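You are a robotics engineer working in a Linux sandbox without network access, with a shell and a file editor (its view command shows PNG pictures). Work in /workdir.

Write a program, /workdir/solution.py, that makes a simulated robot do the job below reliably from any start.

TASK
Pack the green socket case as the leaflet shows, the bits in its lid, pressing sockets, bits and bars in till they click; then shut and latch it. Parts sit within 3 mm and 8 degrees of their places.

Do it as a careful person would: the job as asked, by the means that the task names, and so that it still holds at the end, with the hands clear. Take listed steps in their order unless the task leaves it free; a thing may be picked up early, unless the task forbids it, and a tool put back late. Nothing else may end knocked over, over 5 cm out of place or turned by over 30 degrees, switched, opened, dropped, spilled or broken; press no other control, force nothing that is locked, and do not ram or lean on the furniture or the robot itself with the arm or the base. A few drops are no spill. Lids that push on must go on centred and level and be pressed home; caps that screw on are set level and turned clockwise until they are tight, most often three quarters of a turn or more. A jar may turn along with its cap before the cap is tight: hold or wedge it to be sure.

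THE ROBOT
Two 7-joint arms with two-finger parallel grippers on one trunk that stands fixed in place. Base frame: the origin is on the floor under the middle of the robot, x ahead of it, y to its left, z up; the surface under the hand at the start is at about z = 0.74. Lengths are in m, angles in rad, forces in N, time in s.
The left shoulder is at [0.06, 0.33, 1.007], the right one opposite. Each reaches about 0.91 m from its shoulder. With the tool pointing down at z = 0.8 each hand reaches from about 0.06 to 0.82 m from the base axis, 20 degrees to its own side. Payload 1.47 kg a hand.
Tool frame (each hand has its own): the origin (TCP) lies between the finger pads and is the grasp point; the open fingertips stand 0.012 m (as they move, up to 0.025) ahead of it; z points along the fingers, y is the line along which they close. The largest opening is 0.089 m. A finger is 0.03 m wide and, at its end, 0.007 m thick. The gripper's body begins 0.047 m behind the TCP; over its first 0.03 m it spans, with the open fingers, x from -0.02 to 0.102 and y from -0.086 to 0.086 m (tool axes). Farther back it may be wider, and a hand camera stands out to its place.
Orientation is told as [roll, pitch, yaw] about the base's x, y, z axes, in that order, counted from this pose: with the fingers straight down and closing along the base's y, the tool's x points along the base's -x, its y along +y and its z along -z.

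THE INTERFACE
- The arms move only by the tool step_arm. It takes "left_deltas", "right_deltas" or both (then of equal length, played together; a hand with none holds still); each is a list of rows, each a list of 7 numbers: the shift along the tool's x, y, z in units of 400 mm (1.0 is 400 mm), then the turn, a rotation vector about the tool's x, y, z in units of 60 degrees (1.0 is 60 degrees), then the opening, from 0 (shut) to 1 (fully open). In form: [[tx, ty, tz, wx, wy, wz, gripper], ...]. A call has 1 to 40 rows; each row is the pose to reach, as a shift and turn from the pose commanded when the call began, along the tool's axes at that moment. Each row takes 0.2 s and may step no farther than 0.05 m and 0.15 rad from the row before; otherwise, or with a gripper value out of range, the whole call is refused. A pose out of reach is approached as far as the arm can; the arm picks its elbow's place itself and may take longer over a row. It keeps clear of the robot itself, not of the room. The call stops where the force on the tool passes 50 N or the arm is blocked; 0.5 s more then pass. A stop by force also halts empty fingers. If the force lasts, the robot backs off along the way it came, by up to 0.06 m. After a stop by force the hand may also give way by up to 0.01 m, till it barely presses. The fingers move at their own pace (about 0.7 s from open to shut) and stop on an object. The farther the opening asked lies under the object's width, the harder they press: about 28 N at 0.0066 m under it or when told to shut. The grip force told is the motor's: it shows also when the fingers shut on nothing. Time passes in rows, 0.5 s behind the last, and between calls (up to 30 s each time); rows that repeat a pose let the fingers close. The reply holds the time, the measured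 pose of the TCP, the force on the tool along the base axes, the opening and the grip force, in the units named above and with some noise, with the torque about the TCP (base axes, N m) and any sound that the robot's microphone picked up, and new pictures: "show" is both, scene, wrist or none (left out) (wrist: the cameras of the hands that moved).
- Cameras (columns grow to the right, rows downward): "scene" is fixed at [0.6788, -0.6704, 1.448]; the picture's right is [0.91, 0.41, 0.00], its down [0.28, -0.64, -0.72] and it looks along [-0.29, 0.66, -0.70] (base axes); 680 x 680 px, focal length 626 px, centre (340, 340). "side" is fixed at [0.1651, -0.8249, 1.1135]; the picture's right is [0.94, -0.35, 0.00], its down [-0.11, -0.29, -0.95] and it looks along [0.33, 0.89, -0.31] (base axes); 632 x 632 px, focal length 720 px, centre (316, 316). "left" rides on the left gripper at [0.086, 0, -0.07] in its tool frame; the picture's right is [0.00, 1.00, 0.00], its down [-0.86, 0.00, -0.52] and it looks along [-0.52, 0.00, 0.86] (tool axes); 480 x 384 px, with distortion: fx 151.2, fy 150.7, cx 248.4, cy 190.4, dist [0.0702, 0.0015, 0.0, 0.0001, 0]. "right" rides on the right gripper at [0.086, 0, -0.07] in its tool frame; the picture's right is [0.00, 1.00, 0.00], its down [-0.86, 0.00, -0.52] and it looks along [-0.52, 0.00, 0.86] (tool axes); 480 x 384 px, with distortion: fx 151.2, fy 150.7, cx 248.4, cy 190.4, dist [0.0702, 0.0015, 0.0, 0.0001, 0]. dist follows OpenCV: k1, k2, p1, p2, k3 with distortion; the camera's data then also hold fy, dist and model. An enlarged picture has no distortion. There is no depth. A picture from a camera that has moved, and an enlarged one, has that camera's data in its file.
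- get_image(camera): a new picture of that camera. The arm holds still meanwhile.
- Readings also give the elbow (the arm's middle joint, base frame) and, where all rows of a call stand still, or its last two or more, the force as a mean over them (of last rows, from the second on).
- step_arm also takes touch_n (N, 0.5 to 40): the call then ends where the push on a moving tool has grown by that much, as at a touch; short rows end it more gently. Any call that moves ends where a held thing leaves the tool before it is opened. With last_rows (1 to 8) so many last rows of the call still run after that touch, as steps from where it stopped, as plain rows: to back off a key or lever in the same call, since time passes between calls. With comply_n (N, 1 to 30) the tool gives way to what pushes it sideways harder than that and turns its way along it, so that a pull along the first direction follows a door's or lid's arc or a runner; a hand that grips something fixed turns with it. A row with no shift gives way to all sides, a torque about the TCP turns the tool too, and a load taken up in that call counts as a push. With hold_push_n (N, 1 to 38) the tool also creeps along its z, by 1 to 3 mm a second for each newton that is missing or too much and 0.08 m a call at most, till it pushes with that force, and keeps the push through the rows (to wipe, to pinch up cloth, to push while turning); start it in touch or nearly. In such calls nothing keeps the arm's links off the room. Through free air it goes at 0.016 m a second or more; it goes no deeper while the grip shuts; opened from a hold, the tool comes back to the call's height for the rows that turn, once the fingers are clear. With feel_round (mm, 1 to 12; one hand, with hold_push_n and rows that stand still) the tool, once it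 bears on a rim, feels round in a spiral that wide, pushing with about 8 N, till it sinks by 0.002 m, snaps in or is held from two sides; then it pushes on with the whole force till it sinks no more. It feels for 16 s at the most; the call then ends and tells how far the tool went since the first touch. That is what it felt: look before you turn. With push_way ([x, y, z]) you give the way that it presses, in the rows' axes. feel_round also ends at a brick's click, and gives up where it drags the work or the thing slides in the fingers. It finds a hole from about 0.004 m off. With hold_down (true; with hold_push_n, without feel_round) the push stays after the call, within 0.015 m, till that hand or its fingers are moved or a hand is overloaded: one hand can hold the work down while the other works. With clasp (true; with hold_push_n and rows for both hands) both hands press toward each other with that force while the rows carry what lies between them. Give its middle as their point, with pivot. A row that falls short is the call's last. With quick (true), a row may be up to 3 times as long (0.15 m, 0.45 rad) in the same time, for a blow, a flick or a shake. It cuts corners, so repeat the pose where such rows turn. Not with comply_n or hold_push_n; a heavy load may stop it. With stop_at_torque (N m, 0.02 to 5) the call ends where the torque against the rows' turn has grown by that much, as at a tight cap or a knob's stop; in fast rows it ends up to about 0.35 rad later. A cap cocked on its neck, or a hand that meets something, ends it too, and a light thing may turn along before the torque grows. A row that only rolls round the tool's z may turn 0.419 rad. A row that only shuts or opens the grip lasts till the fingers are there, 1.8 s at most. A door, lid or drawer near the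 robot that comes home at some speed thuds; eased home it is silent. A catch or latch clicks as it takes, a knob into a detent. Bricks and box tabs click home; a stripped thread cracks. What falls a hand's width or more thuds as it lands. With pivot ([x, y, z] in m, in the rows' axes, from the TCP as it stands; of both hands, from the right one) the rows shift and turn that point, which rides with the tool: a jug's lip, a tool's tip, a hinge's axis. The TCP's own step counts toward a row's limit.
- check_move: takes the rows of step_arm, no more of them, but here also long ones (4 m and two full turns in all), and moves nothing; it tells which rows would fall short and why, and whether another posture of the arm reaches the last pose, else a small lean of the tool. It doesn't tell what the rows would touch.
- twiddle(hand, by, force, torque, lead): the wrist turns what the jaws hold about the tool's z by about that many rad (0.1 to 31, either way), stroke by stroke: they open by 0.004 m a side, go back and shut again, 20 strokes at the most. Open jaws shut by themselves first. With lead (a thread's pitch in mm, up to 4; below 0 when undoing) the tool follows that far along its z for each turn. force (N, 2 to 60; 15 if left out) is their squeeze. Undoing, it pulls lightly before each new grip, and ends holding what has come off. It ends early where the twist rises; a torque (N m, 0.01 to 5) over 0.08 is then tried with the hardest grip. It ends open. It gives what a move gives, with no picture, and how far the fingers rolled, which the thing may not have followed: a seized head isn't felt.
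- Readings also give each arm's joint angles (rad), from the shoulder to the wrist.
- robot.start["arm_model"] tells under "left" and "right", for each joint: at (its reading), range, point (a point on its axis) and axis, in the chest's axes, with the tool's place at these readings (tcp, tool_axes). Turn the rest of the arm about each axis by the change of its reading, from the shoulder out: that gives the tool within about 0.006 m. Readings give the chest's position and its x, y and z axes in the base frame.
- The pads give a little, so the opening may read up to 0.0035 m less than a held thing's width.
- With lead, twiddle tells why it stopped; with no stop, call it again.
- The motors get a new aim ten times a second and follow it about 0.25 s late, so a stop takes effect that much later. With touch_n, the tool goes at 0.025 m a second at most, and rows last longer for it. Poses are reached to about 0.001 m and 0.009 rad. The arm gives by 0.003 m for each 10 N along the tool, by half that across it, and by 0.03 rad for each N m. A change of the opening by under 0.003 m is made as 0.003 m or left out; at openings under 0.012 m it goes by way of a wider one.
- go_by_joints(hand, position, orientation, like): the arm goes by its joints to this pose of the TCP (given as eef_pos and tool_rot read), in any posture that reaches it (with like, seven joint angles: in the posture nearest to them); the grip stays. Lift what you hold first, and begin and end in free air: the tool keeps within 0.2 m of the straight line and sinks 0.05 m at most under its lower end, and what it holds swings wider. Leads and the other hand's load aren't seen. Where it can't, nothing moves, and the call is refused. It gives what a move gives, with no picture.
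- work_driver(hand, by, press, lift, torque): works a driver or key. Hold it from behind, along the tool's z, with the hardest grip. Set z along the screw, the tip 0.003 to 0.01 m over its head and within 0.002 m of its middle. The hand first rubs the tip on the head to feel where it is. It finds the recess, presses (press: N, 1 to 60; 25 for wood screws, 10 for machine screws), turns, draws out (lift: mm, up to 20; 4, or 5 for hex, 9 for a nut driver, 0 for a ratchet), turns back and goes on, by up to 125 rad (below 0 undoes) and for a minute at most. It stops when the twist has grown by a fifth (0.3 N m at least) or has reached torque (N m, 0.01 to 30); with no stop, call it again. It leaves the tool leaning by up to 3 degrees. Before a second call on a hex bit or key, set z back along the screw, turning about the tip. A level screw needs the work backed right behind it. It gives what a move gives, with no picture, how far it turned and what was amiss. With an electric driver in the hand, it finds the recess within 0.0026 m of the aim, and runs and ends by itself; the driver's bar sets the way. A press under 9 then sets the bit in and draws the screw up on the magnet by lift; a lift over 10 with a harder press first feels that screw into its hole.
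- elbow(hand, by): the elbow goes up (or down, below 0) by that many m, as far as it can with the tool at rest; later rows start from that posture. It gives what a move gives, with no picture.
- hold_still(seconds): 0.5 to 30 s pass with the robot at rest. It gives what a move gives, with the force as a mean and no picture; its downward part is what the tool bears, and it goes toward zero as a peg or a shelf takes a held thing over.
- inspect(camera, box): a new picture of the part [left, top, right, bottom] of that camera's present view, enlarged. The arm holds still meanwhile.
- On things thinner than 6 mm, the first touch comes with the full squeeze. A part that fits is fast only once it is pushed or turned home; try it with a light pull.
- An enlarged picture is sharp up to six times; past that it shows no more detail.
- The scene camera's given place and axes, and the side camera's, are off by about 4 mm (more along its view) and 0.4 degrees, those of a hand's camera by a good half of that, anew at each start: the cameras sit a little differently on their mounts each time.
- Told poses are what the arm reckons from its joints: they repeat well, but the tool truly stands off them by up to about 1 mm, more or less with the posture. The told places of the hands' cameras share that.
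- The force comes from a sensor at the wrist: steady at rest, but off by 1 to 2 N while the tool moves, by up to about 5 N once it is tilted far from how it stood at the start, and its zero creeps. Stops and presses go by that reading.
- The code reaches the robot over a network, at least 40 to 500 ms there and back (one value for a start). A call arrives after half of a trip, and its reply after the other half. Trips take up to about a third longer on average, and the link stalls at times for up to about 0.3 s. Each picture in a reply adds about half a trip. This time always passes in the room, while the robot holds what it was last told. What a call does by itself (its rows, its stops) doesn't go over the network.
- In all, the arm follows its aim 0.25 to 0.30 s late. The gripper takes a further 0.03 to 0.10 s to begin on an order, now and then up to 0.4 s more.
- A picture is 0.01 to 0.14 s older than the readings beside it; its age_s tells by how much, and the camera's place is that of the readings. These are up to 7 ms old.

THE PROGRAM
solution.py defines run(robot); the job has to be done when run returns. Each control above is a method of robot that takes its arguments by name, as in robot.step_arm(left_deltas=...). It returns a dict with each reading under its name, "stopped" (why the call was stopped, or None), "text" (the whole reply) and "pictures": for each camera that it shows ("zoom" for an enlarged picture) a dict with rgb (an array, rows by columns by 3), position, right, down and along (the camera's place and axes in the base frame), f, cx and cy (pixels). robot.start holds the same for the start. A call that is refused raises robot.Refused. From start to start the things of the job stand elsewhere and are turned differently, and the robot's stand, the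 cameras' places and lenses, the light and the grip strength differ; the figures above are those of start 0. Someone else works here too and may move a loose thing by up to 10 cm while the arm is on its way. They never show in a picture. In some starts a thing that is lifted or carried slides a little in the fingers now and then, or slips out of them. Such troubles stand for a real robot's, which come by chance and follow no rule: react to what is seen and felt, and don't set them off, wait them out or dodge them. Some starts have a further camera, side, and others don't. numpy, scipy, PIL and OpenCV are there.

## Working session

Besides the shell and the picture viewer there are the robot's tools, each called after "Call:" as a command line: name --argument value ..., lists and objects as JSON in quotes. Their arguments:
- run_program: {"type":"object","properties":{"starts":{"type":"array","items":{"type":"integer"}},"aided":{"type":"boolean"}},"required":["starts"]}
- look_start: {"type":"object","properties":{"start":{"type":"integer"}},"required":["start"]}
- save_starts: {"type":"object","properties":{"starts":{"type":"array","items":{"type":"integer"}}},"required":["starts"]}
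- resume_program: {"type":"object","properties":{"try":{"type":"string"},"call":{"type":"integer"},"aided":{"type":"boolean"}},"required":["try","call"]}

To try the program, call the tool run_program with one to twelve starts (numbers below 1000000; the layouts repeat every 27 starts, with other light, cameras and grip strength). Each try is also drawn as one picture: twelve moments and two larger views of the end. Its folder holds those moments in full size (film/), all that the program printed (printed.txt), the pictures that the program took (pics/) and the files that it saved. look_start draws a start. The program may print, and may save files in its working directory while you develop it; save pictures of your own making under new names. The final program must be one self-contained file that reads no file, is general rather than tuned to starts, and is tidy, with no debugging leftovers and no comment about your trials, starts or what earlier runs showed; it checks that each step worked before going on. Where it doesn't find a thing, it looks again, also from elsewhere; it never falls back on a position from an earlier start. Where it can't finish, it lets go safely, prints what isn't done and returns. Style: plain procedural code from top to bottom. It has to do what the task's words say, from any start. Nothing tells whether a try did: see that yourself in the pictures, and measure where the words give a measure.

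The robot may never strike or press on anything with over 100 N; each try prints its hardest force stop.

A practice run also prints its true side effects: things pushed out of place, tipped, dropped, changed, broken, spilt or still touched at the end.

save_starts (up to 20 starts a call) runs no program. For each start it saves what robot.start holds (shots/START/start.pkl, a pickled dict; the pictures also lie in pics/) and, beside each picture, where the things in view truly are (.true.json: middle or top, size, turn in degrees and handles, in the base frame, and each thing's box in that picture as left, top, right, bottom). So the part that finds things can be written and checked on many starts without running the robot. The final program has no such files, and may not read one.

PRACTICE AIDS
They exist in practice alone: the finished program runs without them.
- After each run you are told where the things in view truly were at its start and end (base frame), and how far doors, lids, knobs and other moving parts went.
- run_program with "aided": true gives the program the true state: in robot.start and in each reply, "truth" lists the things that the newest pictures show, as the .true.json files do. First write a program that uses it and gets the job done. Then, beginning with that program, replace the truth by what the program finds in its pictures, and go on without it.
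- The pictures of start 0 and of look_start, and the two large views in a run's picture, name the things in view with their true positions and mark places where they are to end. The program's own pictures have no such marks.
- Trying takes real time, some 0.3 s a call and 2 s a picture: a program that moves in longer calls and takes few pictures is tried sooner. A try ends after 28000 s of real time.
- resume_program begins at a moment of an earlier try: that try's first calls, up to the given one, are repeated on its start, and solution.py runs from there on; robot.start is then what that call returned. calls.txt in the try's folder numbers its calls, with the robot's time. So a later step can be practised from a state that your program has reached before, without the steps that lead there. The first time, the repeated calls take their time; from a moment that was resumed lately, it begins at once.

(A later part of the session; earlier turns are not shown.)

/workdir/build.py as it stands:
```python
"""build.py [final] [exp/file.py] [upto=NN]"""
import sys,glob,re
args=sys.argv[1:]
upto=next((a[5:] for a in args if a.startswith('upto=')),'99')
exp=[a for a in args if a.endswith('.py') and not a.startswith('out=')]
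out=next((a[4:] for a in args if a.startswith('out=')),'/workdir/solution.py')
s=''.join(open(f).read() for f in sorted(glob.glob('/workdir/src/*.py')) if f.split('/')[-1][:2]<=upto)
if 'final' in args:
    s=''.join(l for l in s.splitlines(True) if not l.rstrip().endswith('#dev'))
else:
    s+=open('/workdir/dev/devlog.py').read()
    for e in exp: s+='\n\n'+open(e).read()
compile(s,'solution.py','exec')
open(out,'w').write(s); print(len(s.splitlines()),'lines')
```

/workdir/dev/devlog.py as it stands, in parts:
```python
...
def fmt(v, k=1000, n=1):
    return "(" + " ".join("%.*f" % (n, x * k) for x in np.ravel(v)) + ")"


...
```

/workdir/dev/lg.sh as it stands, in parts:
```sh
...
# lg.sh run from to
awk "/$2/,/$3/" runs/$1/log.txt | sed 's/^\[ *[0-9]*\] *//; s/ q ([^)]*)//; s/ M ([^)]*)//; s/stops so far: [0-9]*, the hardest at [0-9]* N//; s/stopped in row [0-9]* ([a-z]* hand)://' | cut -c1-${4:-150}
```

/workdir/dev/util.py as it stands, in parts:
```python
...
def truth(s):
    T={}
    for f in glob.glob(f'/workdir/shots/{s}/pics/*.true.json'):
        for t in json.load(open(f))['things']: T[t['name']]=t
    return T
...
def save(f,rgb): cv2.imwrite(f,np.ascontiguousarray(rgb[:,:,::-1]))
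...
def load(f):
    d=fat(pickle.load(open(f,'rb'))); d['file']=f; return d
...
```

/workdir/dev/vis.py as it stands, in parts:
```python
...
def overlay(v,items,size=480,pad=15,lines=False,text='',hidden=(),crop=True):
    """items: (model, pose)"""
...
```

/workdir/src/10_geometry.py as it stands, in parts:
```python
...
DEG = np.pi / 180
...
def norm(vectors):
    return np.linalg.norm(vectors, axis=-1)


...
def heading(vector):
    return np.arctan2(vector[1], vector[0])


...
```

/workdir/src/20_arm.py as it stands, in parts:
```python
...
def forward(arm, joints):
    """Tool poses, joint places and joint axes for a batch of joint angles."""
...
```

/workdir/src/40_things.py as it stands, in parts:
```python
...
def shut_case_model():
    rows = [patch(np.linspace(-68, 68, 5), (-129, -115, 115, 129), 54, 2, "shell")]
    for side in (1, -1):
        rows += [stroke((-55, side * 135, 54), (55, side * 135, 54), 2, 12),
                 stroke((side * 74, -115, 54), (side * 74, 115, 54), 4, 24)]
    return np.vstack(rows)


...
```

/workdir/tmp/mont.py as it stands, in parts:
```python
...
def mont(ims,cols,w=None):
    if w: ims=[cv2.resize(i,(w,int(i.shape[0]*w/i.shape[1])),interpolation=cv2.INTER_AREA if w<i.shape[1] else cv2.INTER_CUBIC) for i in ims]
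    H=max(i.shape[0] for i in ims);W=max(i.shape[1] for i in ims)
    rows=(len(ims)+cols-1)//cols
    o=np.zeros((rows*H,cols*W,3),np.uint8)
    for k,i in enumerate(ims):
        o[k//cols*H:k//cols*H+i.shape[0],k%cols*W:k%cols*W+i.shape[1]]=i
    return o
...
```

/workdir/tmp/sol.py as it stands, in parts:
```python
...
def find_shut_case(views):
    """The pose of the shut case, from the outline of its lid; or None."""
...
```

```bash
cd /workdir && awk '/--- latch/{n++} n==1' runs/017_start3/log.txt | head -16 | cut -c1-260; echo; awk '/--- latch/{n++} n==1' runs/017_start10/log.txt | sed 's/^\[ *[0-9]*\] *//; s/ M ([^)]*)//' | cut -c1-200 | head -70
```

```text
[ 444] --- latch right
[ 447]    #178 t239 l n12 (600.2 94.6 859.9) (175 -0 -0) err (0.5 0.2 -0.1) F (0.0 -0.1 -0.2) w 59.6/60.0 g0 q (0.46 0.51 -0.06 1.67 0.04 0.97 0.30) M (0.02 -0.01 0.00)  
[ 454]    #179 t246 l n30 (599.7 94.8 771.0) (175 -0 -0) err (0.0 0.4 0.2) F (-0.1 -0.1 -0.2) w 59.6/60.0 g0 q (0.46 0.65 -0.05 1.72 0.04 0.78 0.29) M (0.02 -0.02 0.01) {'touch_n': 5} 
[ 457]    #180 t248 l n7 (585.5 95.3 771.5) (175 -0 -0) err (6.7 -0.9 0.7) F (0.0 -0.1 -0.4) w 59.6/60.0 g0 q (0.46 0.61 -0.05 1.78 0.04 0.75 0.30) M (0.01 0.00 0.00) {'touch_n': 2.5} stopped in row 7 (left hand): TOUCH
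[ 457] back at (92.8 -0.3 31.5)
[ 457] refused it found no way there; nothing moved
[ 465]    #182 t253 r n22 (382.1 98.7 862.9) (-8 -0 -8) err (-1.1 -14.4 2.9) F (-0.2 0.0 0.4) w 0.0/0.0 g20 q (0.21 0.43 0.83 1.97 -0.57 0.90 -1.65) M (0.01 -0.02 -0.01)  right hand out of reach, approached as far as the arm can: row 22 (row 22: the arm would 
[ 465] !!!!! the right hand was stopped: the arm fell short
[ 466]    #183 t254 l n1 (585.6 95.3 771.6) (175 -0 -0) err (0.0 0.0 0.0) F (-0.1 0.0 -0.2) w 59.6/60.0 g0 q (0.46 0.61 -0.05 1.78 0.04 0.75 0.30) M (0.00 -0.02 0.00)  
[ 467]    #184 t255 l n1 (585.6 95.3 771.6) (175 -0 -0) err (0.0 0.0 0.0) F (-0.2 -0.1 -0.2) w 59.6/60.0 g0 q (0.46 0.61 -0.05 1.78 0.04 0.75 0.30) M (0.02 -0.04 0.00)  
[ 470]    #185 t257 l n8 (586.2 95.7 806.3) (175 -0 -0) err (0.6 0.4 -0.3) F (-0.2 -0.1 -0.5) w 59.6/60.0 g0 q (0.46 0.55 -0.05 1.77 0.04 0.82 0.31) M (0.01 -0.03 -0.01)  
[ 471]    #186 t259 l n5 (585.6 95.9 869.1) (175 -0 -0) err (0.0 0.6 -0.9) F (-0.4 0.0 -0.5) w 59.6/60.0 g0 q (0.46 0.45 -0.05 1.73 0.03 0.97 0.31) M (0.00 -0.05 0.00)  
[ 472]    #187 t260 r n1 (382.1 98.9 862.9) (-8 -0 -8) err (0.0 0.0 0.0) F (-0.1 -0.2 0.4) w 0.0/0.0 g21 q (0.22 0.43 0.83 1.96 -0.57 0.90 -1.65) M (0.05 -0.01 -0.01)  
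[ 473]    #188 t261 r n1 (382.1 98.9 862.9) (-8 -0 -8) err (0.0 0.0 0.0) F (-0.1 0.2 0.4) w 22.0/22.0 g0 q (0.22 0.43 0.83 1.96 -0.57 0.90 -1.65) M (-0.02 -0.01 -0.02)  
[ 475]    #189 t263 r n7 (377.6 99.4 897.5) (-8 -0 -8) err (0.3 -0.2 -0.1) F (-0.2 -0.1 0.3) w 22.0/22.0 g0 q (0.19 0.36 0.87 1.94 -0.50 0.96 -1.70) M (0.02 -0.03 -0.01)  
[ 476]    #190 t263 r n1 (377.6 99.4 897.2) (-8 -0 -8) err (0.3 -0.2 -0.4) F (-0.1 0.1 0.5) w 22.0/22.0 g0 q (0.19 0.36 0.87 1.94 -0.50 0.96 -1.70) M (-0.01 -0.01 -0.01)  

--- latch right
#219 t320 l n0 (609.5 69.7 864.9) (177 -0 -0) err (0.2 -0.3 -0.1) F (0.4 0.3 -0.4) w 60.0/60.0 g0 q (0.45 0.56 -0.01 1.57 0.01 1.02 0.39)  
#220 t321 l n1 (609.2 69.8 859.9) (177 0 0) err (-0.1 -0.2 -0.1) F (0.1 -0.2 -0.1) w 60.0/60.0 g0 q (0.45 0.56 -0.01 1.58 0.01 1.00 0.39)  
#221 t327 l n30 (609.4 69.7 770.7) (177 0 0) err (0.1 -0.3 -0.1) F (0.2 -0.1 0.0) w 60.0/60.0 g0 q (0.45 0.70 -0.01 1.63 0.00 0.81 0.39) {'touch_n': 5} 
#222 t330 l n8 (595.3 71.0 770.5) (177 0 0) err (7.0 -0.0 -0.3) F (0.3 -0.2 0.0) w 60.0/60.0 g0 q (0.45 0.66 -0.00 1.70 0.00 0.78 0.40) {'touch_n': 2.5} stopped in row 8 (left hand): TOUCH
back at (93.0 0.3 30.5)
#223 t332 r n0 (392.2 80.7 865.0) (-3 -0 -8) err (-0.1 0.1 0.0) F (-0.1 0.3 0.4) w 29.1/29.1 g0 q (0.92 0.26 0.01 2.04 -0.17 0.76 -2.05)  
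#224 t333 r n1 (392.1 80.9 859.8) (-3 0 -8) err (-0.2 0.3 -0.2) F (-0.2 0.6 0.5) w 0.0/0.0 g21 q (0.92 0.27 0.01 2.05 -0.17 0.75 -2.05)  
#225 t338 r n20 (391.9 80.9 802.7) (-3 0 -8) err (-0.4 0.3 0.0) F (-0.2 0.3 0.7) w 0.0/0.0 g22 q (0.91 0.38 0.01 2.08 -0.20 0.61 -2.01) {'touch_n': 5} 
#226 t343 r n23 (394.2 85.0 783.8) (-3 1 -8) err (-7.0 4.8 12.9) F (0.0 0.4 0.9) w 0.0/0.0 g21 q (0.90 0.43 0.02 2.07 -0.21 0.56 -2.00) {'touch_n': 15} stopped in row 20 (right hand): TOUCH
#227 t344 r n2 (385.8 85.0 783.5) (-3 1 -8) err (-0.4 -0.4 -0.3) F (0.0 0.4 0.8) w 0.0/0.0 g21 q (0.91 0.42 0.02 2.09 -0.22 0.55 -1.98)  
#228 t345 r n7 (387.0 85.4 782.9) (-3 1 -6) err (-3.6 4.7 16.6) F (0.2 0.5 0.9) w 0.0/0.0 g21 q (0.87 0.43 0.05 2.07 -0.17 0.59 -2.04) {'touch_n': 5} stopped in row 4 (right hand): TOUCH
#229 t346 l n2 (595.2 70.8 770.7) (177 0 0) err (-0.1 -0.2 0.2) F (0.1 -0.2 -0.2) w 60.0/60.0 g0 q (0.45 0.66 -0.00 1.70 0.00 0.78 0.40)  
#229 t346 r n2 (388.3 84.9 782.7) (-3 1 -5) err (-0.7 -0.5 -0.3) F (-0.1 0.5 0.8) w 0.0/0.0 g21 q (0.85 0.43 0.07 2.06 -0.14 0.59 -2.06)  
#230 t347 l n2 (595.3 70.7 770.7) (177 0 0) err (0.0 -0.2 0.2) F (0.2 -0.1 -0.1) w 60.0/60.0 g0 q (0.45 0.66 -0.00 1.70 0.00 0.78 0.40)  
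#230 t347 r n2 (389.6 85.3 782.8) (-3 1 -5) err (-1.4 -0.1 -0.4) F (-0.2 0.5 0.7) w 0.0/0.0 g21 q (0.85 0.44 0.07 2.06 -0.14 0.59 -2.07)  
#231 t348 l n2 (595.3 70.7 770.7) (177 0 0) err (0.0 -0.2 0.2) F (0.2 -0.2 -0.1) w 60.0/60.0 g0 q (0.45 0.66 -0.00 1.70 0.00 0.78 0.40)  
#231 t348 r n2 (391.9 85.7 782.8) (-3 1 -5) err (-1.1 0.4 -0.5) F (-0.2 0.4 0.6) w 0.0/0.0 g21 q (0.85 0.44 0.07 2.05 -0.14 0.60 -2.07)  
#232 t350 l n2 (595.3 70.7 770.7) (177 0 0) err (0.0 -0.2 0.3) F (0.1 -0.2 0.0) w 60.0/60.0 g0 q (0.45 0.66 -0.00 1.70 0.00 0.78 0.40)  
#232 t350 r n2 (393.7 85.3 783.0) (-3 1 -5) err (-1.3 0.0 -0.4) F (-0.1 0.3 0.5) w 0.0/0.0 g21 q (0.84 0.44 0.07 2.05 -0.14 0.60 -2.07)  
#233 t351 l n2 (595.3 70.7 770.7) (177 0 0) err (0.0 -0.2 0.3) F (0.1 -0.2 -0.1) w 60.0/60.0 g0 q (0.45 0.66 -0.00 1.70 0.00 0.78 0.40)  
#233 t351 r n2 (395.9 85.5 782.9) (-3 1 -5) err (-1.1 0.3 -0.5) F (-0.1 0.5 0.5) w 0.0/0.0 g20 q (0.84 0.45 0.07 2.04 -0.14 0.60 -2.08)  
#234 t352 l n2 (595.3 70.7 770.7) (177 0 0) err (0.0 -0.1 0.3) F (0.1 -0.2 -0.1) w 60.0/60.0 g0 q (0.45 0.66 -0.00 1.70 0.00 0.78 0.40)  
#234 t352 r n2 (397.9 84.8 783.2) (-3 1 -5) err (-1.1 -0.4 -0.3) F (-0.4 0.6 0.7) w 0.0/0.0 g21 q (0.84 0.45 0.07 2.04 -0.14 0.60 -2.08)  
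#235 t353 l n2 (595.3 70.7 770.7) (177 0 0) err (0.0 -0.1 0.3) F (0.1 -0.2 0.0) w 60.0/60.0 g0 q (0.45 0.66 -0.00 1.70 0.00 0.78 0.40)  
#235 t353 r n2 (400.4 85.4 783.1) (-3 1 -5) err (-0.6 0.2 -0.5) F (-0.7 0.5 0.6) w 0.0/0.0 g22 q (0.84 0.45 0.07 2.03 -0.14 0.61 -2.09)  
#236 t354 l n2 (595.3 70.7 770.7) (177 0 0) err (0.0 -0.1 0.3) F (0.2 -0.2 -0.1) w 60.0/60.0 g0 q (0.45 0.66 -0.00 1.70 0.00 0.78 0.40)  
#236 t354 r n2 (402.6 84.6 783.1) (-3 1 -5) err (-0.4 -0.6 -0.6) F (-0.4 0.4 0.4) w 0.0/0.0 g21 q (0.83 0.46 0.07 2.02 -0.14 0.61 -2.09)  
#237 t355 l n2 (595.3 70.7 770.7) (177 0 0) err (0.0 -0.1 0.3) F (0.2 -0.2 -0.1) w 60.0/60.0 g0 q (0.45 0.66 -0.00 1.70 0.00 0.78 0.40)  
#237 t355 r n2 (403.2 85.3 783.1) (-3 1 -4) err (-1.8 0.2 -0.7) F (-2.2 0.0 0.6) w 0.0/0.0 g22 q (0.83 0.46 0.07 2.02 -0.14 0.61 -2.09)  
#238 t356 l n2 (595.2 70.7 770.8) (177 0 0) err (-0.1 -0.0 0.4) F (0.1 -0.2 -0.1) w 60.0/60.0 g0 q (0.45 0.66 -0.00 1.70 0.00 0.78 0.40)  
#238 t356 r n2 (403.6 85.4 783.0) (-3 1 -4) err (-3.4 0.4 -0.8) F (-6.6 -1.3 2.4) w 0.0/0.0 g22 q (0.83 0.46 0.07 2.01 -0.14 0.62 -2.09)  
#239 t357 l n2 (595.0 71.1 771.0) (177 -0 0) err (1.7 0.3 0.6) F (4.5 -1.7 -2.0) w 60.0/60.0 g0 q (0.46 0.66 -0.01 1.70 0.00 0.78 0.40)  
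#239 t357 r n2 (403.7 85.3 782.9) (-3 1 -4) err (-5.3 1.0 -1.8) F (-8.4 -0.9 1.6) w 0.0/0.0 g22 q (0.83 0.46 0.07 2.01 -0.14 0.62 -2.10)  
#240 t358 l n2 (595.0 71.1 771.0) (177 0 0) err (3.7 0.9 2.0) F (6.3 -0.4 -0.2) w 60.0/60.0 g0 q (0.46 0.66 -0.01 1.70 0.00 0.77 0.40)  
#240 t358 r n2 (403.9 85.3 782.9) (-2 1 -4) err (-7.0 1.6 -2.6) F (-9.8 -0.8 2.0) w 0.0/0.0 g22 q (0.83 0.46 0.07 2.01 -0.14 0.62 -2.10)  
#241 t360 l n2 (595.2 71.2 771.2) (177 0 0) err (6.0 1.4 3.3) F (10.3 -1.0 -0.5) w 60.0/60.0 g0 q (0.46 0.66 -0.01 1.71 0.00 0.77 0.40)  
#241 t360 r n2 (404.1 85.2 782.9) (-2 1 -4) err (-8.8 2.2 -3.4) F (-11.6 0.2 1.1) w 0.0/0.0 g22 q (0.82 0.46 0.07 2.00 -0.14 0.63 -2.10)  
#242 t361 l n2 (595.2 71.2 771.2) (177 0 1) err (8.0 1.9 4.5) F (14.4 -1.5 -1.0) w 60.0/60.0 g0 q (0.46 0.66 -0.01 1.71 0.00 0.77 0.41)  
#242 t361 r n2 (404.1 85.4 783.0) (-2 1 -4) err (-10.8 2.9 -4.0) F (-13.7 1.1 0.3) w 0.0/0.0 g22 q (0.82 0.47 0.07 2.00 -0.13 0.63 -2.11)  
#243 t362 l n2 (595.1 71.2 771.6) (177 0 1) err (9.9 2.4 6.1) F (17.7 -1.8 -0.6) w 60.0/60.0 g0 q (0.46 0.65 -0.01 1.71 0.00 0.77 0.41)  heard: click
#243 t362 r n2 (405.7 85.1 782.9) (-2 1 -4) err (-11.2 3.0 -4.6) F (-14.5 2.0 0.0) w 0.0/0.0 g22 q (0.81 0.47 0.08 2.00 -0.13 0.63 -2.12)  heard: click
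#244 t363 l n2 (604.7 71.0 771.7) (177 0 0) err (-0.4 0.3 0.1) F (0.3 0.0 0.0) w 60.0/60.0 g0 q (0.45 0.69 -0.00 1.65 0.00 0.80 0.39)  
#244 t363 r n2 (395.0 86.1 782.9) (-3 1 -5) err (-0.7 0.5 0.0) F (-0.4 0.9 3.2) w 0.0/0.0 g21 q (0.84 0.45 0.07 2.04 -0.16 0.60 -2.06)  
#245 t365 r n6 (396.4 85.9 861.3) (-3 1 -5) err (0.7 0.3 -8.7) F (-0.1 0.4 0.5) w 0.0/0.0 g21 q (0.81 0.30 0.10 1.99 -0.13 0.79 -2.10)  right hand out of reach, approached as far as the arm can: row 6
!!!!! the right hand was stopped: the arm fell short
#246 t366 l n1 (604.7 71.1 771.8) (177 0 0) err (0.0 0.0 0.0) F (0.3 0.0 -0.1) w 60.0/60.0 g0 q (0.45 0.69 -0.00 1.65 0.00 0.80 0.39)  
#247 t367 l n1 (604.7 71.1 771.8) (177 0 0) err (0.0 0.0 0.0) F (0.1 0.0 -0.1) w 60.0/60.0 g0 q (0.45 0.69 -0.00 1.65 0.00 0.80 0.39)  
#248 t369 l n8 (604.2 71.2 807.3) (177 0 0) err (-0.5 0.1 0.5) F (0.2 -0.3 -0.1) w 60.0/60.0 g0 q (0.45 0.62 -0.00 1.64 0.00 0.87 0.39)  
#249 t371 l n5 (603.7 71.1 870.7) (177 0 0) err (-1.0 0.0 0.7) F (0.4 0.0 0.0) w 60.0/60.0 g0 q (0.45 0.53 -0.00 1.60 0.00 1.01 0.39)  
#250 t372 r n1 (396.4 86.0 861.0) (-3 1 -5) err (-0.1 0.0 0.0) F (-0.1 0.4 0.4) w 0.0/0.0 g21 q (0.81 0.30 0.10 1.99 -0.13 0.79 -2.10)  
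#251 t373 r n1 (396.4 86.0 861.0) (-3 1 -5) err (-0.1 0.0 0.0) F (-0.1 0.3 0.5) w 21.9/22.0 g0 q (0.81 0.30 0.10 1.99 -0.13 0.79 -2.10)  
#252 t375 r n7 (393.3 85.6 895.5) (-3 1 -5) err (0.2 -0.2 -0.3) F (-0.2 0.5 0.4) w 21.9/22.0 g0 q (0.81 0.24 0.12 1.97 -0.11 0.88 -2.10)  
#253 t376 r n1 (393.5 85.5 895.4) (-3 1 -5) err (0.4 -0.3 -0.4) F (-0.2 0.5 0.3) w 21.9/22.0 g0 q (0.81 0.24 0.11 1.97 -0.11 0.88 -2.10)  
#254 t379 l n0 (299.9 500.1 1030.0) (132 0 0) err (-0.1 0.1 0.0) F (0.4 0.0 -0.3) w 60.0/60.0 g0 q (-0.64 -0.64 0.02 2.42 0.01 1.36 -1.47)  
#255 t380 l n1 (300.0 499.9 1030.4) (132 -0 0) err (0.0 -0.1 0.4) F (0.4 0.0 -0.2) w 60.0/60.0 g0 q (-0.64 -0.64 0.02 2.42 0.01 1.36 -1.47)  
#256 t382 r n0 (299.6 -500.5 1029.9) (-132 -0 0) err (-0.4 -0.5 -0.1) F (-0.3 0.4 0.2) w 21.9/22.0 g0 q (-0.64 -0.64 0.01 2.42 0.01 1.36 -1.47)  
#257 t383 r n1 (299.8 -500.3 1030.1) (-132 -0 0) err (-0.2 -0.3 0.1) F (-0.2 0.7 0.5) w 21.9/22.0 g0 q (-0.64 -0.64 0.01 2.42 0.01 1.36 -1.47)  
```

View /workdir/runs/017_start3/film.png

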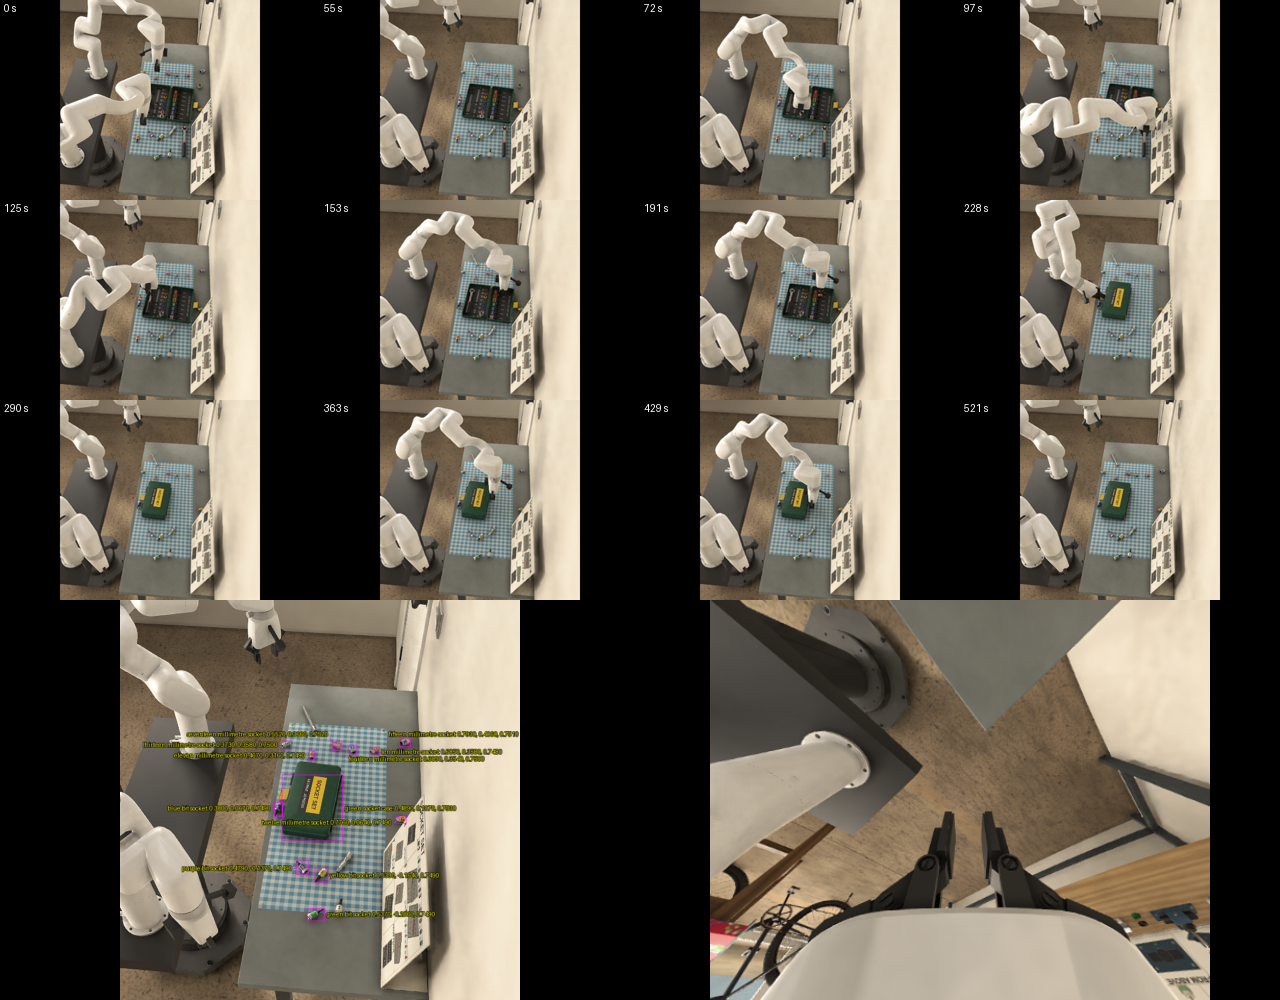

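```bash
cd /workdir && grep -h "out of reach" runs/017_start*/log.txt | sed 's/.*M ([^)]*)//' | sort | uniq -c; cat > tmp/s1.py <<'EOF'
import sys; sys.path.insert(0,'/workdir/dev')
from vis import *
import pickle
sol.log=lambda *a: None
ims=[]
for f in sorted(glob.glob('/workdir/runs/017_start*/*shut.pkl')):
    d=load(f)
    for v in d['views']: v['layers']={}
    p=find_shut_case(d['views']); t=d['truth']['green socket case']
    print(f[14:], fmt(p[:2,3]-t['middle'][:2]), '%.1f'%(heading(p[:,0])/DEG), {k:v for k,v in t.items() if k not in('name','box','size')})
    if len(ims)<6: ims.append(overlay(d['views'][len(ims)%2],[(shut_case_model(),p)],420))
save('/workdir/tmp/s1.png',mont(ims,3,420))
job=pickle.load(open(sorted(glob.glob('/workdir/runs/017_start5/k*.pkl'))[1],'rb'))
print(job['room']); r=[p for p in job['parts'] if p['name']=='ratchet'][0]; print(fmt(r['pose'][:3,3]),heading(r['pose'][:,0])/DEG)
for p in job['parts']: print(p['name'], fmt(p['pose'][:3,3]), '%.0f'%(heading(p['pose'][:,0])/DEG))
EOF
timeout 300 python3 tmp/s1.py
```

```text
      1   right hand out of reach, approached as far as the arm can: row 22 (row 22: the arm would meet the other arm; short by 0.01 m and 0.035 rad)
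      1   right hand out of reach, approached as far as the arm can: row 22 (row 22: the arm would meet the other arm; short by 0.012 m and 0.035 rad)
      1   right hand out of reach, approached as far as the arm can: row 22 (row 22: the arm would meet the other arm; short by 0.013 m and 0.052 rad)
      1   right hand out of reach, approached as far as the arm can: row 22 (row 22: the arm would meet the other arm; short by 0.015 m and 0.052 rad)
      1   right hand out of reach, approached as far as the arm can: row 22 (row 22: the arm would meet the other arm; short by 0.016 m and 0.052 rad)
      1   right hand out of reach, approached as far as the arm can: row 6 (row 6: the arm would meet the other arm; short by 0.008 m and 0.0 rad)Traceback (most recent call last):
  File "/workdir/tmp/s1.py", line 10, in <module>
    print(f[14:], fmt(p[:2,3]-t['middle'][:2]), '%.1f'%(heading(p[:,0])/DEG), {k:v for k,v in t.items() if k not in('name','box','size')})
                              ~^^^^^^^^^^
KeyError: 'middle'
```

View /workdir/runs/017_start5/film.png

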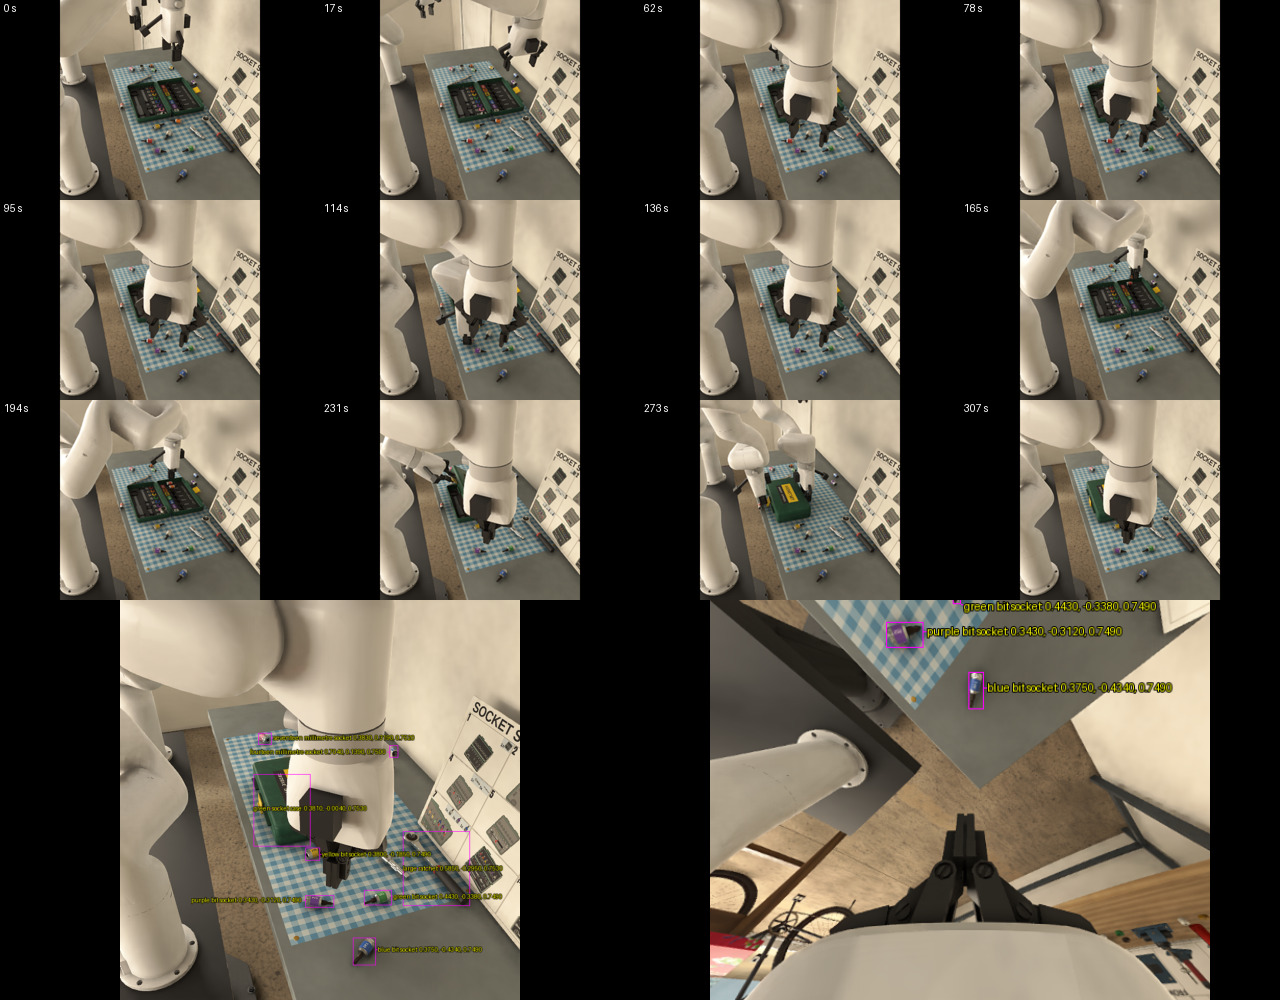

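```bash
cd /workdir && sed -i "s/fmt(p\[:2,3\]-t\['middle'\]\[:2\])/fmt(p[:2,3])/" tmp/s1.py && timeout 300 python3 tmp/s1.py; cat dev/vis.py | head -60
```

```text
017_start10/d0218_shut.pkl (502.4 75.2) -2.8 {'centre': [0.503, 0.077, 0.753], 'yaw': -93.0, 'tilt': 0, 'foot_top_z': [0.74, 0.767]}
017_start14/d0192_shut.pkl (507.1 38.9) -3.0 {'centre': [0.507, 0.04, 0.753], 'yaw': -93.0, 'tilt': 0, 'foot_top_z': [0.74, 0.767]}
017_start18/d0282_shut.pkl (485.8 -41.9) 2.8 {'centre': [0.486, -0.043, 0.753], 'yaw': -87.0, 'tilt': 0, 'foot_top_z': [0.74, 0.767]}
017_start26/d0257_shut.pkl (513.2 -0.9) 0.2 {'centre': [0.513, 0.0, 0.753], 'yaw': -90.0, 'tilt': 0, 'foot_top_z': [0.74, 0.767]}
017_start3/d0177_shut.pkl (493.1 103.6) -4.9 {'centre': [0.494, 0.106, 0.753], 'yaw': -95.0, 'tilt': 0, 'foot_top_z': [0.74, 0.767]}
017_start3/d0236_shut.pkl (491.7 103.7) -5.0 {'centre': [0.492, 0.106, 0.753], 'yaw': -95.0, 'tilt': 0, 'foot_top_z': [0.74, 0.767]}
017_start3/d0295_shut.pkl (491.0 103.4) -5.2 {'centre': [0.492, 0.106, 0.753], 'yaw': -95.0, 'tilt': 0, 'foot_top_z': [0.74, 0.767]}
017_start3/d0354_shut.pkl (489.9 104.0) -5.3 {'centre': [0.49, 0.106, 0.753], 'yaw': -95.0, 'tilt': 0, 'foot_top_z': [0.74, 0.767]}
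017_start3/d0413_shut.pkl (489.3 103.7) -5.3 {'centre': [0.49, 0.106, 0.753], 'yaw': -95.0, 'tilt': 0, 'foot_top_z': [0.74, 0.767]}
017_start5/d0199_shut.pkl (379.7 -5.4) -1.6 {'centre': [0.379, -0.004, 0.753], 'yaw': -92.0, 'tilt': 0, 'foot_top_z': [0.74, 0.767]}
{'cloth': (array([ 0.27, -0.38,  0.74]), array([0.63, 0.38, 0.74])), 'wall': np.float64(0.7480000000000004), 'leaflet': (np.float64(0.6260000000000003), np.float64(-0.16199999999999948))}
(583.9 -294.7 753.0) -86.4575584322118
10 mm socket (259.1 -6.6 748.5) 81
11 mm socket (502.5 333.9 749.0) -161
12 mm socket (608.0 272.7 749.2) -57
13 mm socket (502.0 277.1 749.5) -62
14 mm socket (703.4 140.4 750.2) -88
15 mm socket (658.0 70.5 751.0) 99
17 mm socket (383.8 321.0 752.0) 118
19 mm socket (425.3 -111.8 759.4) -2
long bar (399.5 192.6 747.2) -156
short bar (510.7 -270.1 747.4) -73
ratchet (583.9 -294.7 753.0) -86
red bit (312.6 -252.9 748.6) 160
orange bit (458.3 -178.7 748.6) 153
yellow bit (378.4 -185.7 748.6) 10
green bit (441.2 -338.8 748.6) -173
blue bit (373.5 -434.7 748.6) -144
purple bit (341.4 -313.6 748.6) -27
white bit (394.6 -248.6 748.6) -131
import sys,subprocess; sys.path.insert(0,'/workdir/dev')
from util import *
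subprocess.run([sys.executable,'/workdir/build.py','out=/workdir/tmp/sol.py'],stdout=subprocess.DEVNULL,check=True)
from sol import *
import sol
np.set_printoptions(precision=2,suppress=True,linewidth=200)
NUM=dict(ten=0,eleven=1,twelve=2,thirteen=3,fourteen=4,fifteen=5,seventeen=6,nineteen=7)
def survey_data(s,run='014'):
    d=loads(f'/workdir/runs/{run}_start{s}/*survey.pkl')[0]
    for k in ('views','fingers','close'):
        for v in d[k]: v['layers']={}
    st=start(s); job={'left':{},'right':{}}; note_readings(job,st); d['cal']={}
    for h in HANDS:
        M0=inverse(job[h]['pose'])@camera_pose(st['pictures'][h]); V=[v for k in ('views','fingers','close') for v in d[k] if v['hand']==h]
        for v in V: v['tool']=v['camera']@inverse(M0)
        E=[-(inverse(v['tool'])@fit([v],finger_model(v['width']),[v['tool']]*4,(2.5,2.5,2.5,0,0,0),v['tool'])[0])[:3,3] for v in d['fingers'] if v['hand']==h and v['width']>.05]
        e=np.mean(E,0); d['cal'][h]=(M0,e)
        for v in V: v['camera']=shift(*v['tool'][:3,:3]@e)@v['camera']
    return d
def true_pose(t):
    n=t['name']
    if 'case' in n: return shift(*t['centre'][:2],.74)@turn(z=(t['yaw']+90)*DEG)@shift(.0015,-.0005)
    if 'bit' in n: return shift(*t['centre'])@turn(z=(t['yaw']-90)*DEG)
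    if 'milli' in n and t['tilt']<45: return shift(*t['centre'])@turn(y=-np.pi/2)
    return shift(*t['centre'])@turn(z=t['yaw']*DEG)
def true_model(n):
    if 'case' in n: return case_model()
    if 'bit' in n: return bit_model(n.split()[0])
    if 'ratchet' in n: return ratchet_model()
    if 'bar' in n: return bar_model(150 if 'long' in n else 75)
    a,c,w=SOCKETS[NUM[n.split()[0]]]; return socket_model(a,c,w/2)
def overlay(v,items,size=480,pad=15,lines=False,text='',hidden=(),crop=True):
    """items: (model, pose)"""
    P=[];M=[]
    for m,T in items:
        p,_,sh,b=aspect(v,clear_pixels(v,hidden),m,T[None]); P.append(project(v,apply(T,p[0]))[0][sh[0]]); M.append(m[sh[0]])
    P=np.vstack(P+[np.zeros((0,2))]); M=np.vstack(M+[np.zeros((0,12))])
    if len(P) and crop: c=(P.min(0)+P.max(0))/2; h=max(np.ptp(P[:,0])/2,np.ptp(P[:,1])/2*1.25)+pad
    else: c=np.array([240,192]); h=240
    k=size/2/h; A=np.array([[k,0,size/2-k*c[0]],[0,k,size*.4-k*c[1]]])
    im=(255*(v['rgb']/255.)**.75).astype(np.uint8)
    if lines: im[layer(v,'lines')]=(255,0,255)
    o=cv2.warpAffine(im,A,(size,int(size*.8)),flags=cv2.INTER_LINEAR)
    for p,m in zip(P@A[:,:2].T+A[:,2],M):
        if m[10]==0: cv2.circle(o,tuple(np.int32(p*16)),20,(0,255,0),-1,cv2.LINE_AA,4)
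    cv2.putText(o,text,(3,14),0,.45,(0,0,0),3); cv2.putText(o,text,(3,14),0,.45,(255,255,0),1); return o

def old_view(f,cal):
    v=asview(load(f)); M0,e=cal[v['hand']]; v['tool']=v['camera']@inverse(M0); v['camera']=shift(*v['tool'][:3,:3]@e)@v['camera']; v['layers']={}; v['file']=f.split('/')[-1][:-4]; return v
```

```bash
cd /workdir && cat > tmp/s2.py <<'EOF'
import sys; sys.path.insert(0,'/workdir/dev')
from vis import *
import pickle
job=pickle.load(open('/workdir/runs/017_start3/k0177.pkl','rb'))
def spine(arm,q):
    poses,places,_=forward(arm,np.array([q])); pts=np.vstack([places[0],poses[0,:3,3]])
    return np.vstack([np.linspace(a,b,8) for a,b in zip(pts,pts[1:])]),pts
for l,r in [((0.46,0.61,-0.05,1.78,0.04,0.75,0.30),(0.21,0.43,0.83,1.97,-0.57,0.90,-1.65)),((0.45,0.69,0,1.65,0,0.80,0.39),(0.81,0.30,0.10,1.99,-0.13,0.79,-2.10)),((0.45,0.66,-0.00,1.70,0.00,0.78,0.40),(0.92,0.26,0.01,2.04,-0.17,0.76,-2.05))]:
    a,pa=spine(job['left'],l); b,pb=spine(job['right'],r)
    D=norm(a[:,None]-b); i,j=np.unravel_index(D.argmin(),D.shape); print(D.min(),i/8,j/8,a[i],b[j])
print(pa,pb)
for s in range(27):
    t=[x for x in truth(s) if 'case' in x['name']][0] if not isinstance(truth(s),dict) else truth(s)['green socket case']
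    print(s,t['centre'][:2],t['yaw']+90,end=' | ')
EOF
timeout 300 python3 tmp/s2.py
```

```text
0.11922171658461912 3.625 5.875 [0.44 0.16 1.08] [0.36 0.1  1.01]
0.10514790596825352 3.625 5.875 [0.46 0.14 1.07] [0.39 0.08 1.01]
0.11299981820453625 3.625 5.875 [0.45 0.14 1.07] [0.37 0.08 1.02]
[[0.06 0.33 1.01]
 [0.06 0.33 1.01]
 [0.22 0.25 1.24]
 [0.26 0.23 1.21]
 [0.53 0.11 1.02]
 [0.53 0.11 1.02]
 [0.59 0.07 0.92]
 [0.59 0.07 0.77]] [[ 0.06 -0.33  1.01]
 [ 0.06 -0.33  1.01]
 [ 0.11 -0.27  1.29]
 [ 0.14 -0.23  1.28]
 [ 0.32  0.02  1.11]
 [ 0.32  0.02  1.11]
 [ 0.37  0.08  1.02]
 [ 0.39  0.08  0.87]]
0 [0.447, 0.04] 2.0 | 1 [0.488, 0.05] 0.0 | 2 [0.473, 0.113] -7.0 | 3 [0.495, 0.105] -4.0 | 4 [0.491, -0.016] 2.0 | 5 [0.381, -0.005] -2.0 | 6 [0.525, -0.096] -7.0 | 7 [0.439, -0.1] 0.0 | 8 [0.45, -0.04] 3.0 | 9 [0.501, 0.025] 3.0 | 10 [0.505, 0.076] -3.0 | 11 [0.496, -0.053] -2.0 | 12 [0.412, 0.048] -2.0 | 13 [0.464, -0.053] -11.0 | 14 [0.508, 0.04] -3.0 | 15 [0.465, 0.115] -6.0 | 16 [0.439, -0.05] 0.0 | 17 [0.437, -0.044] 1.0 | 18 [0.516, -0.043] 3.0 | 19 [0.429, -0.014] 0.0 | 20 [0.488, 0.0] 0.0 | 21 [0.412, 0.062] 7.0 | 22 [0.448, -0.086] -1.0 | 23 [0.493, -0.03] 2.0 | 24 [0.389, -0.114] -3.0 | 25 [0.439, 0.1] 0.0 | 26 [0.517, 0.0] 0.0 | 
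```

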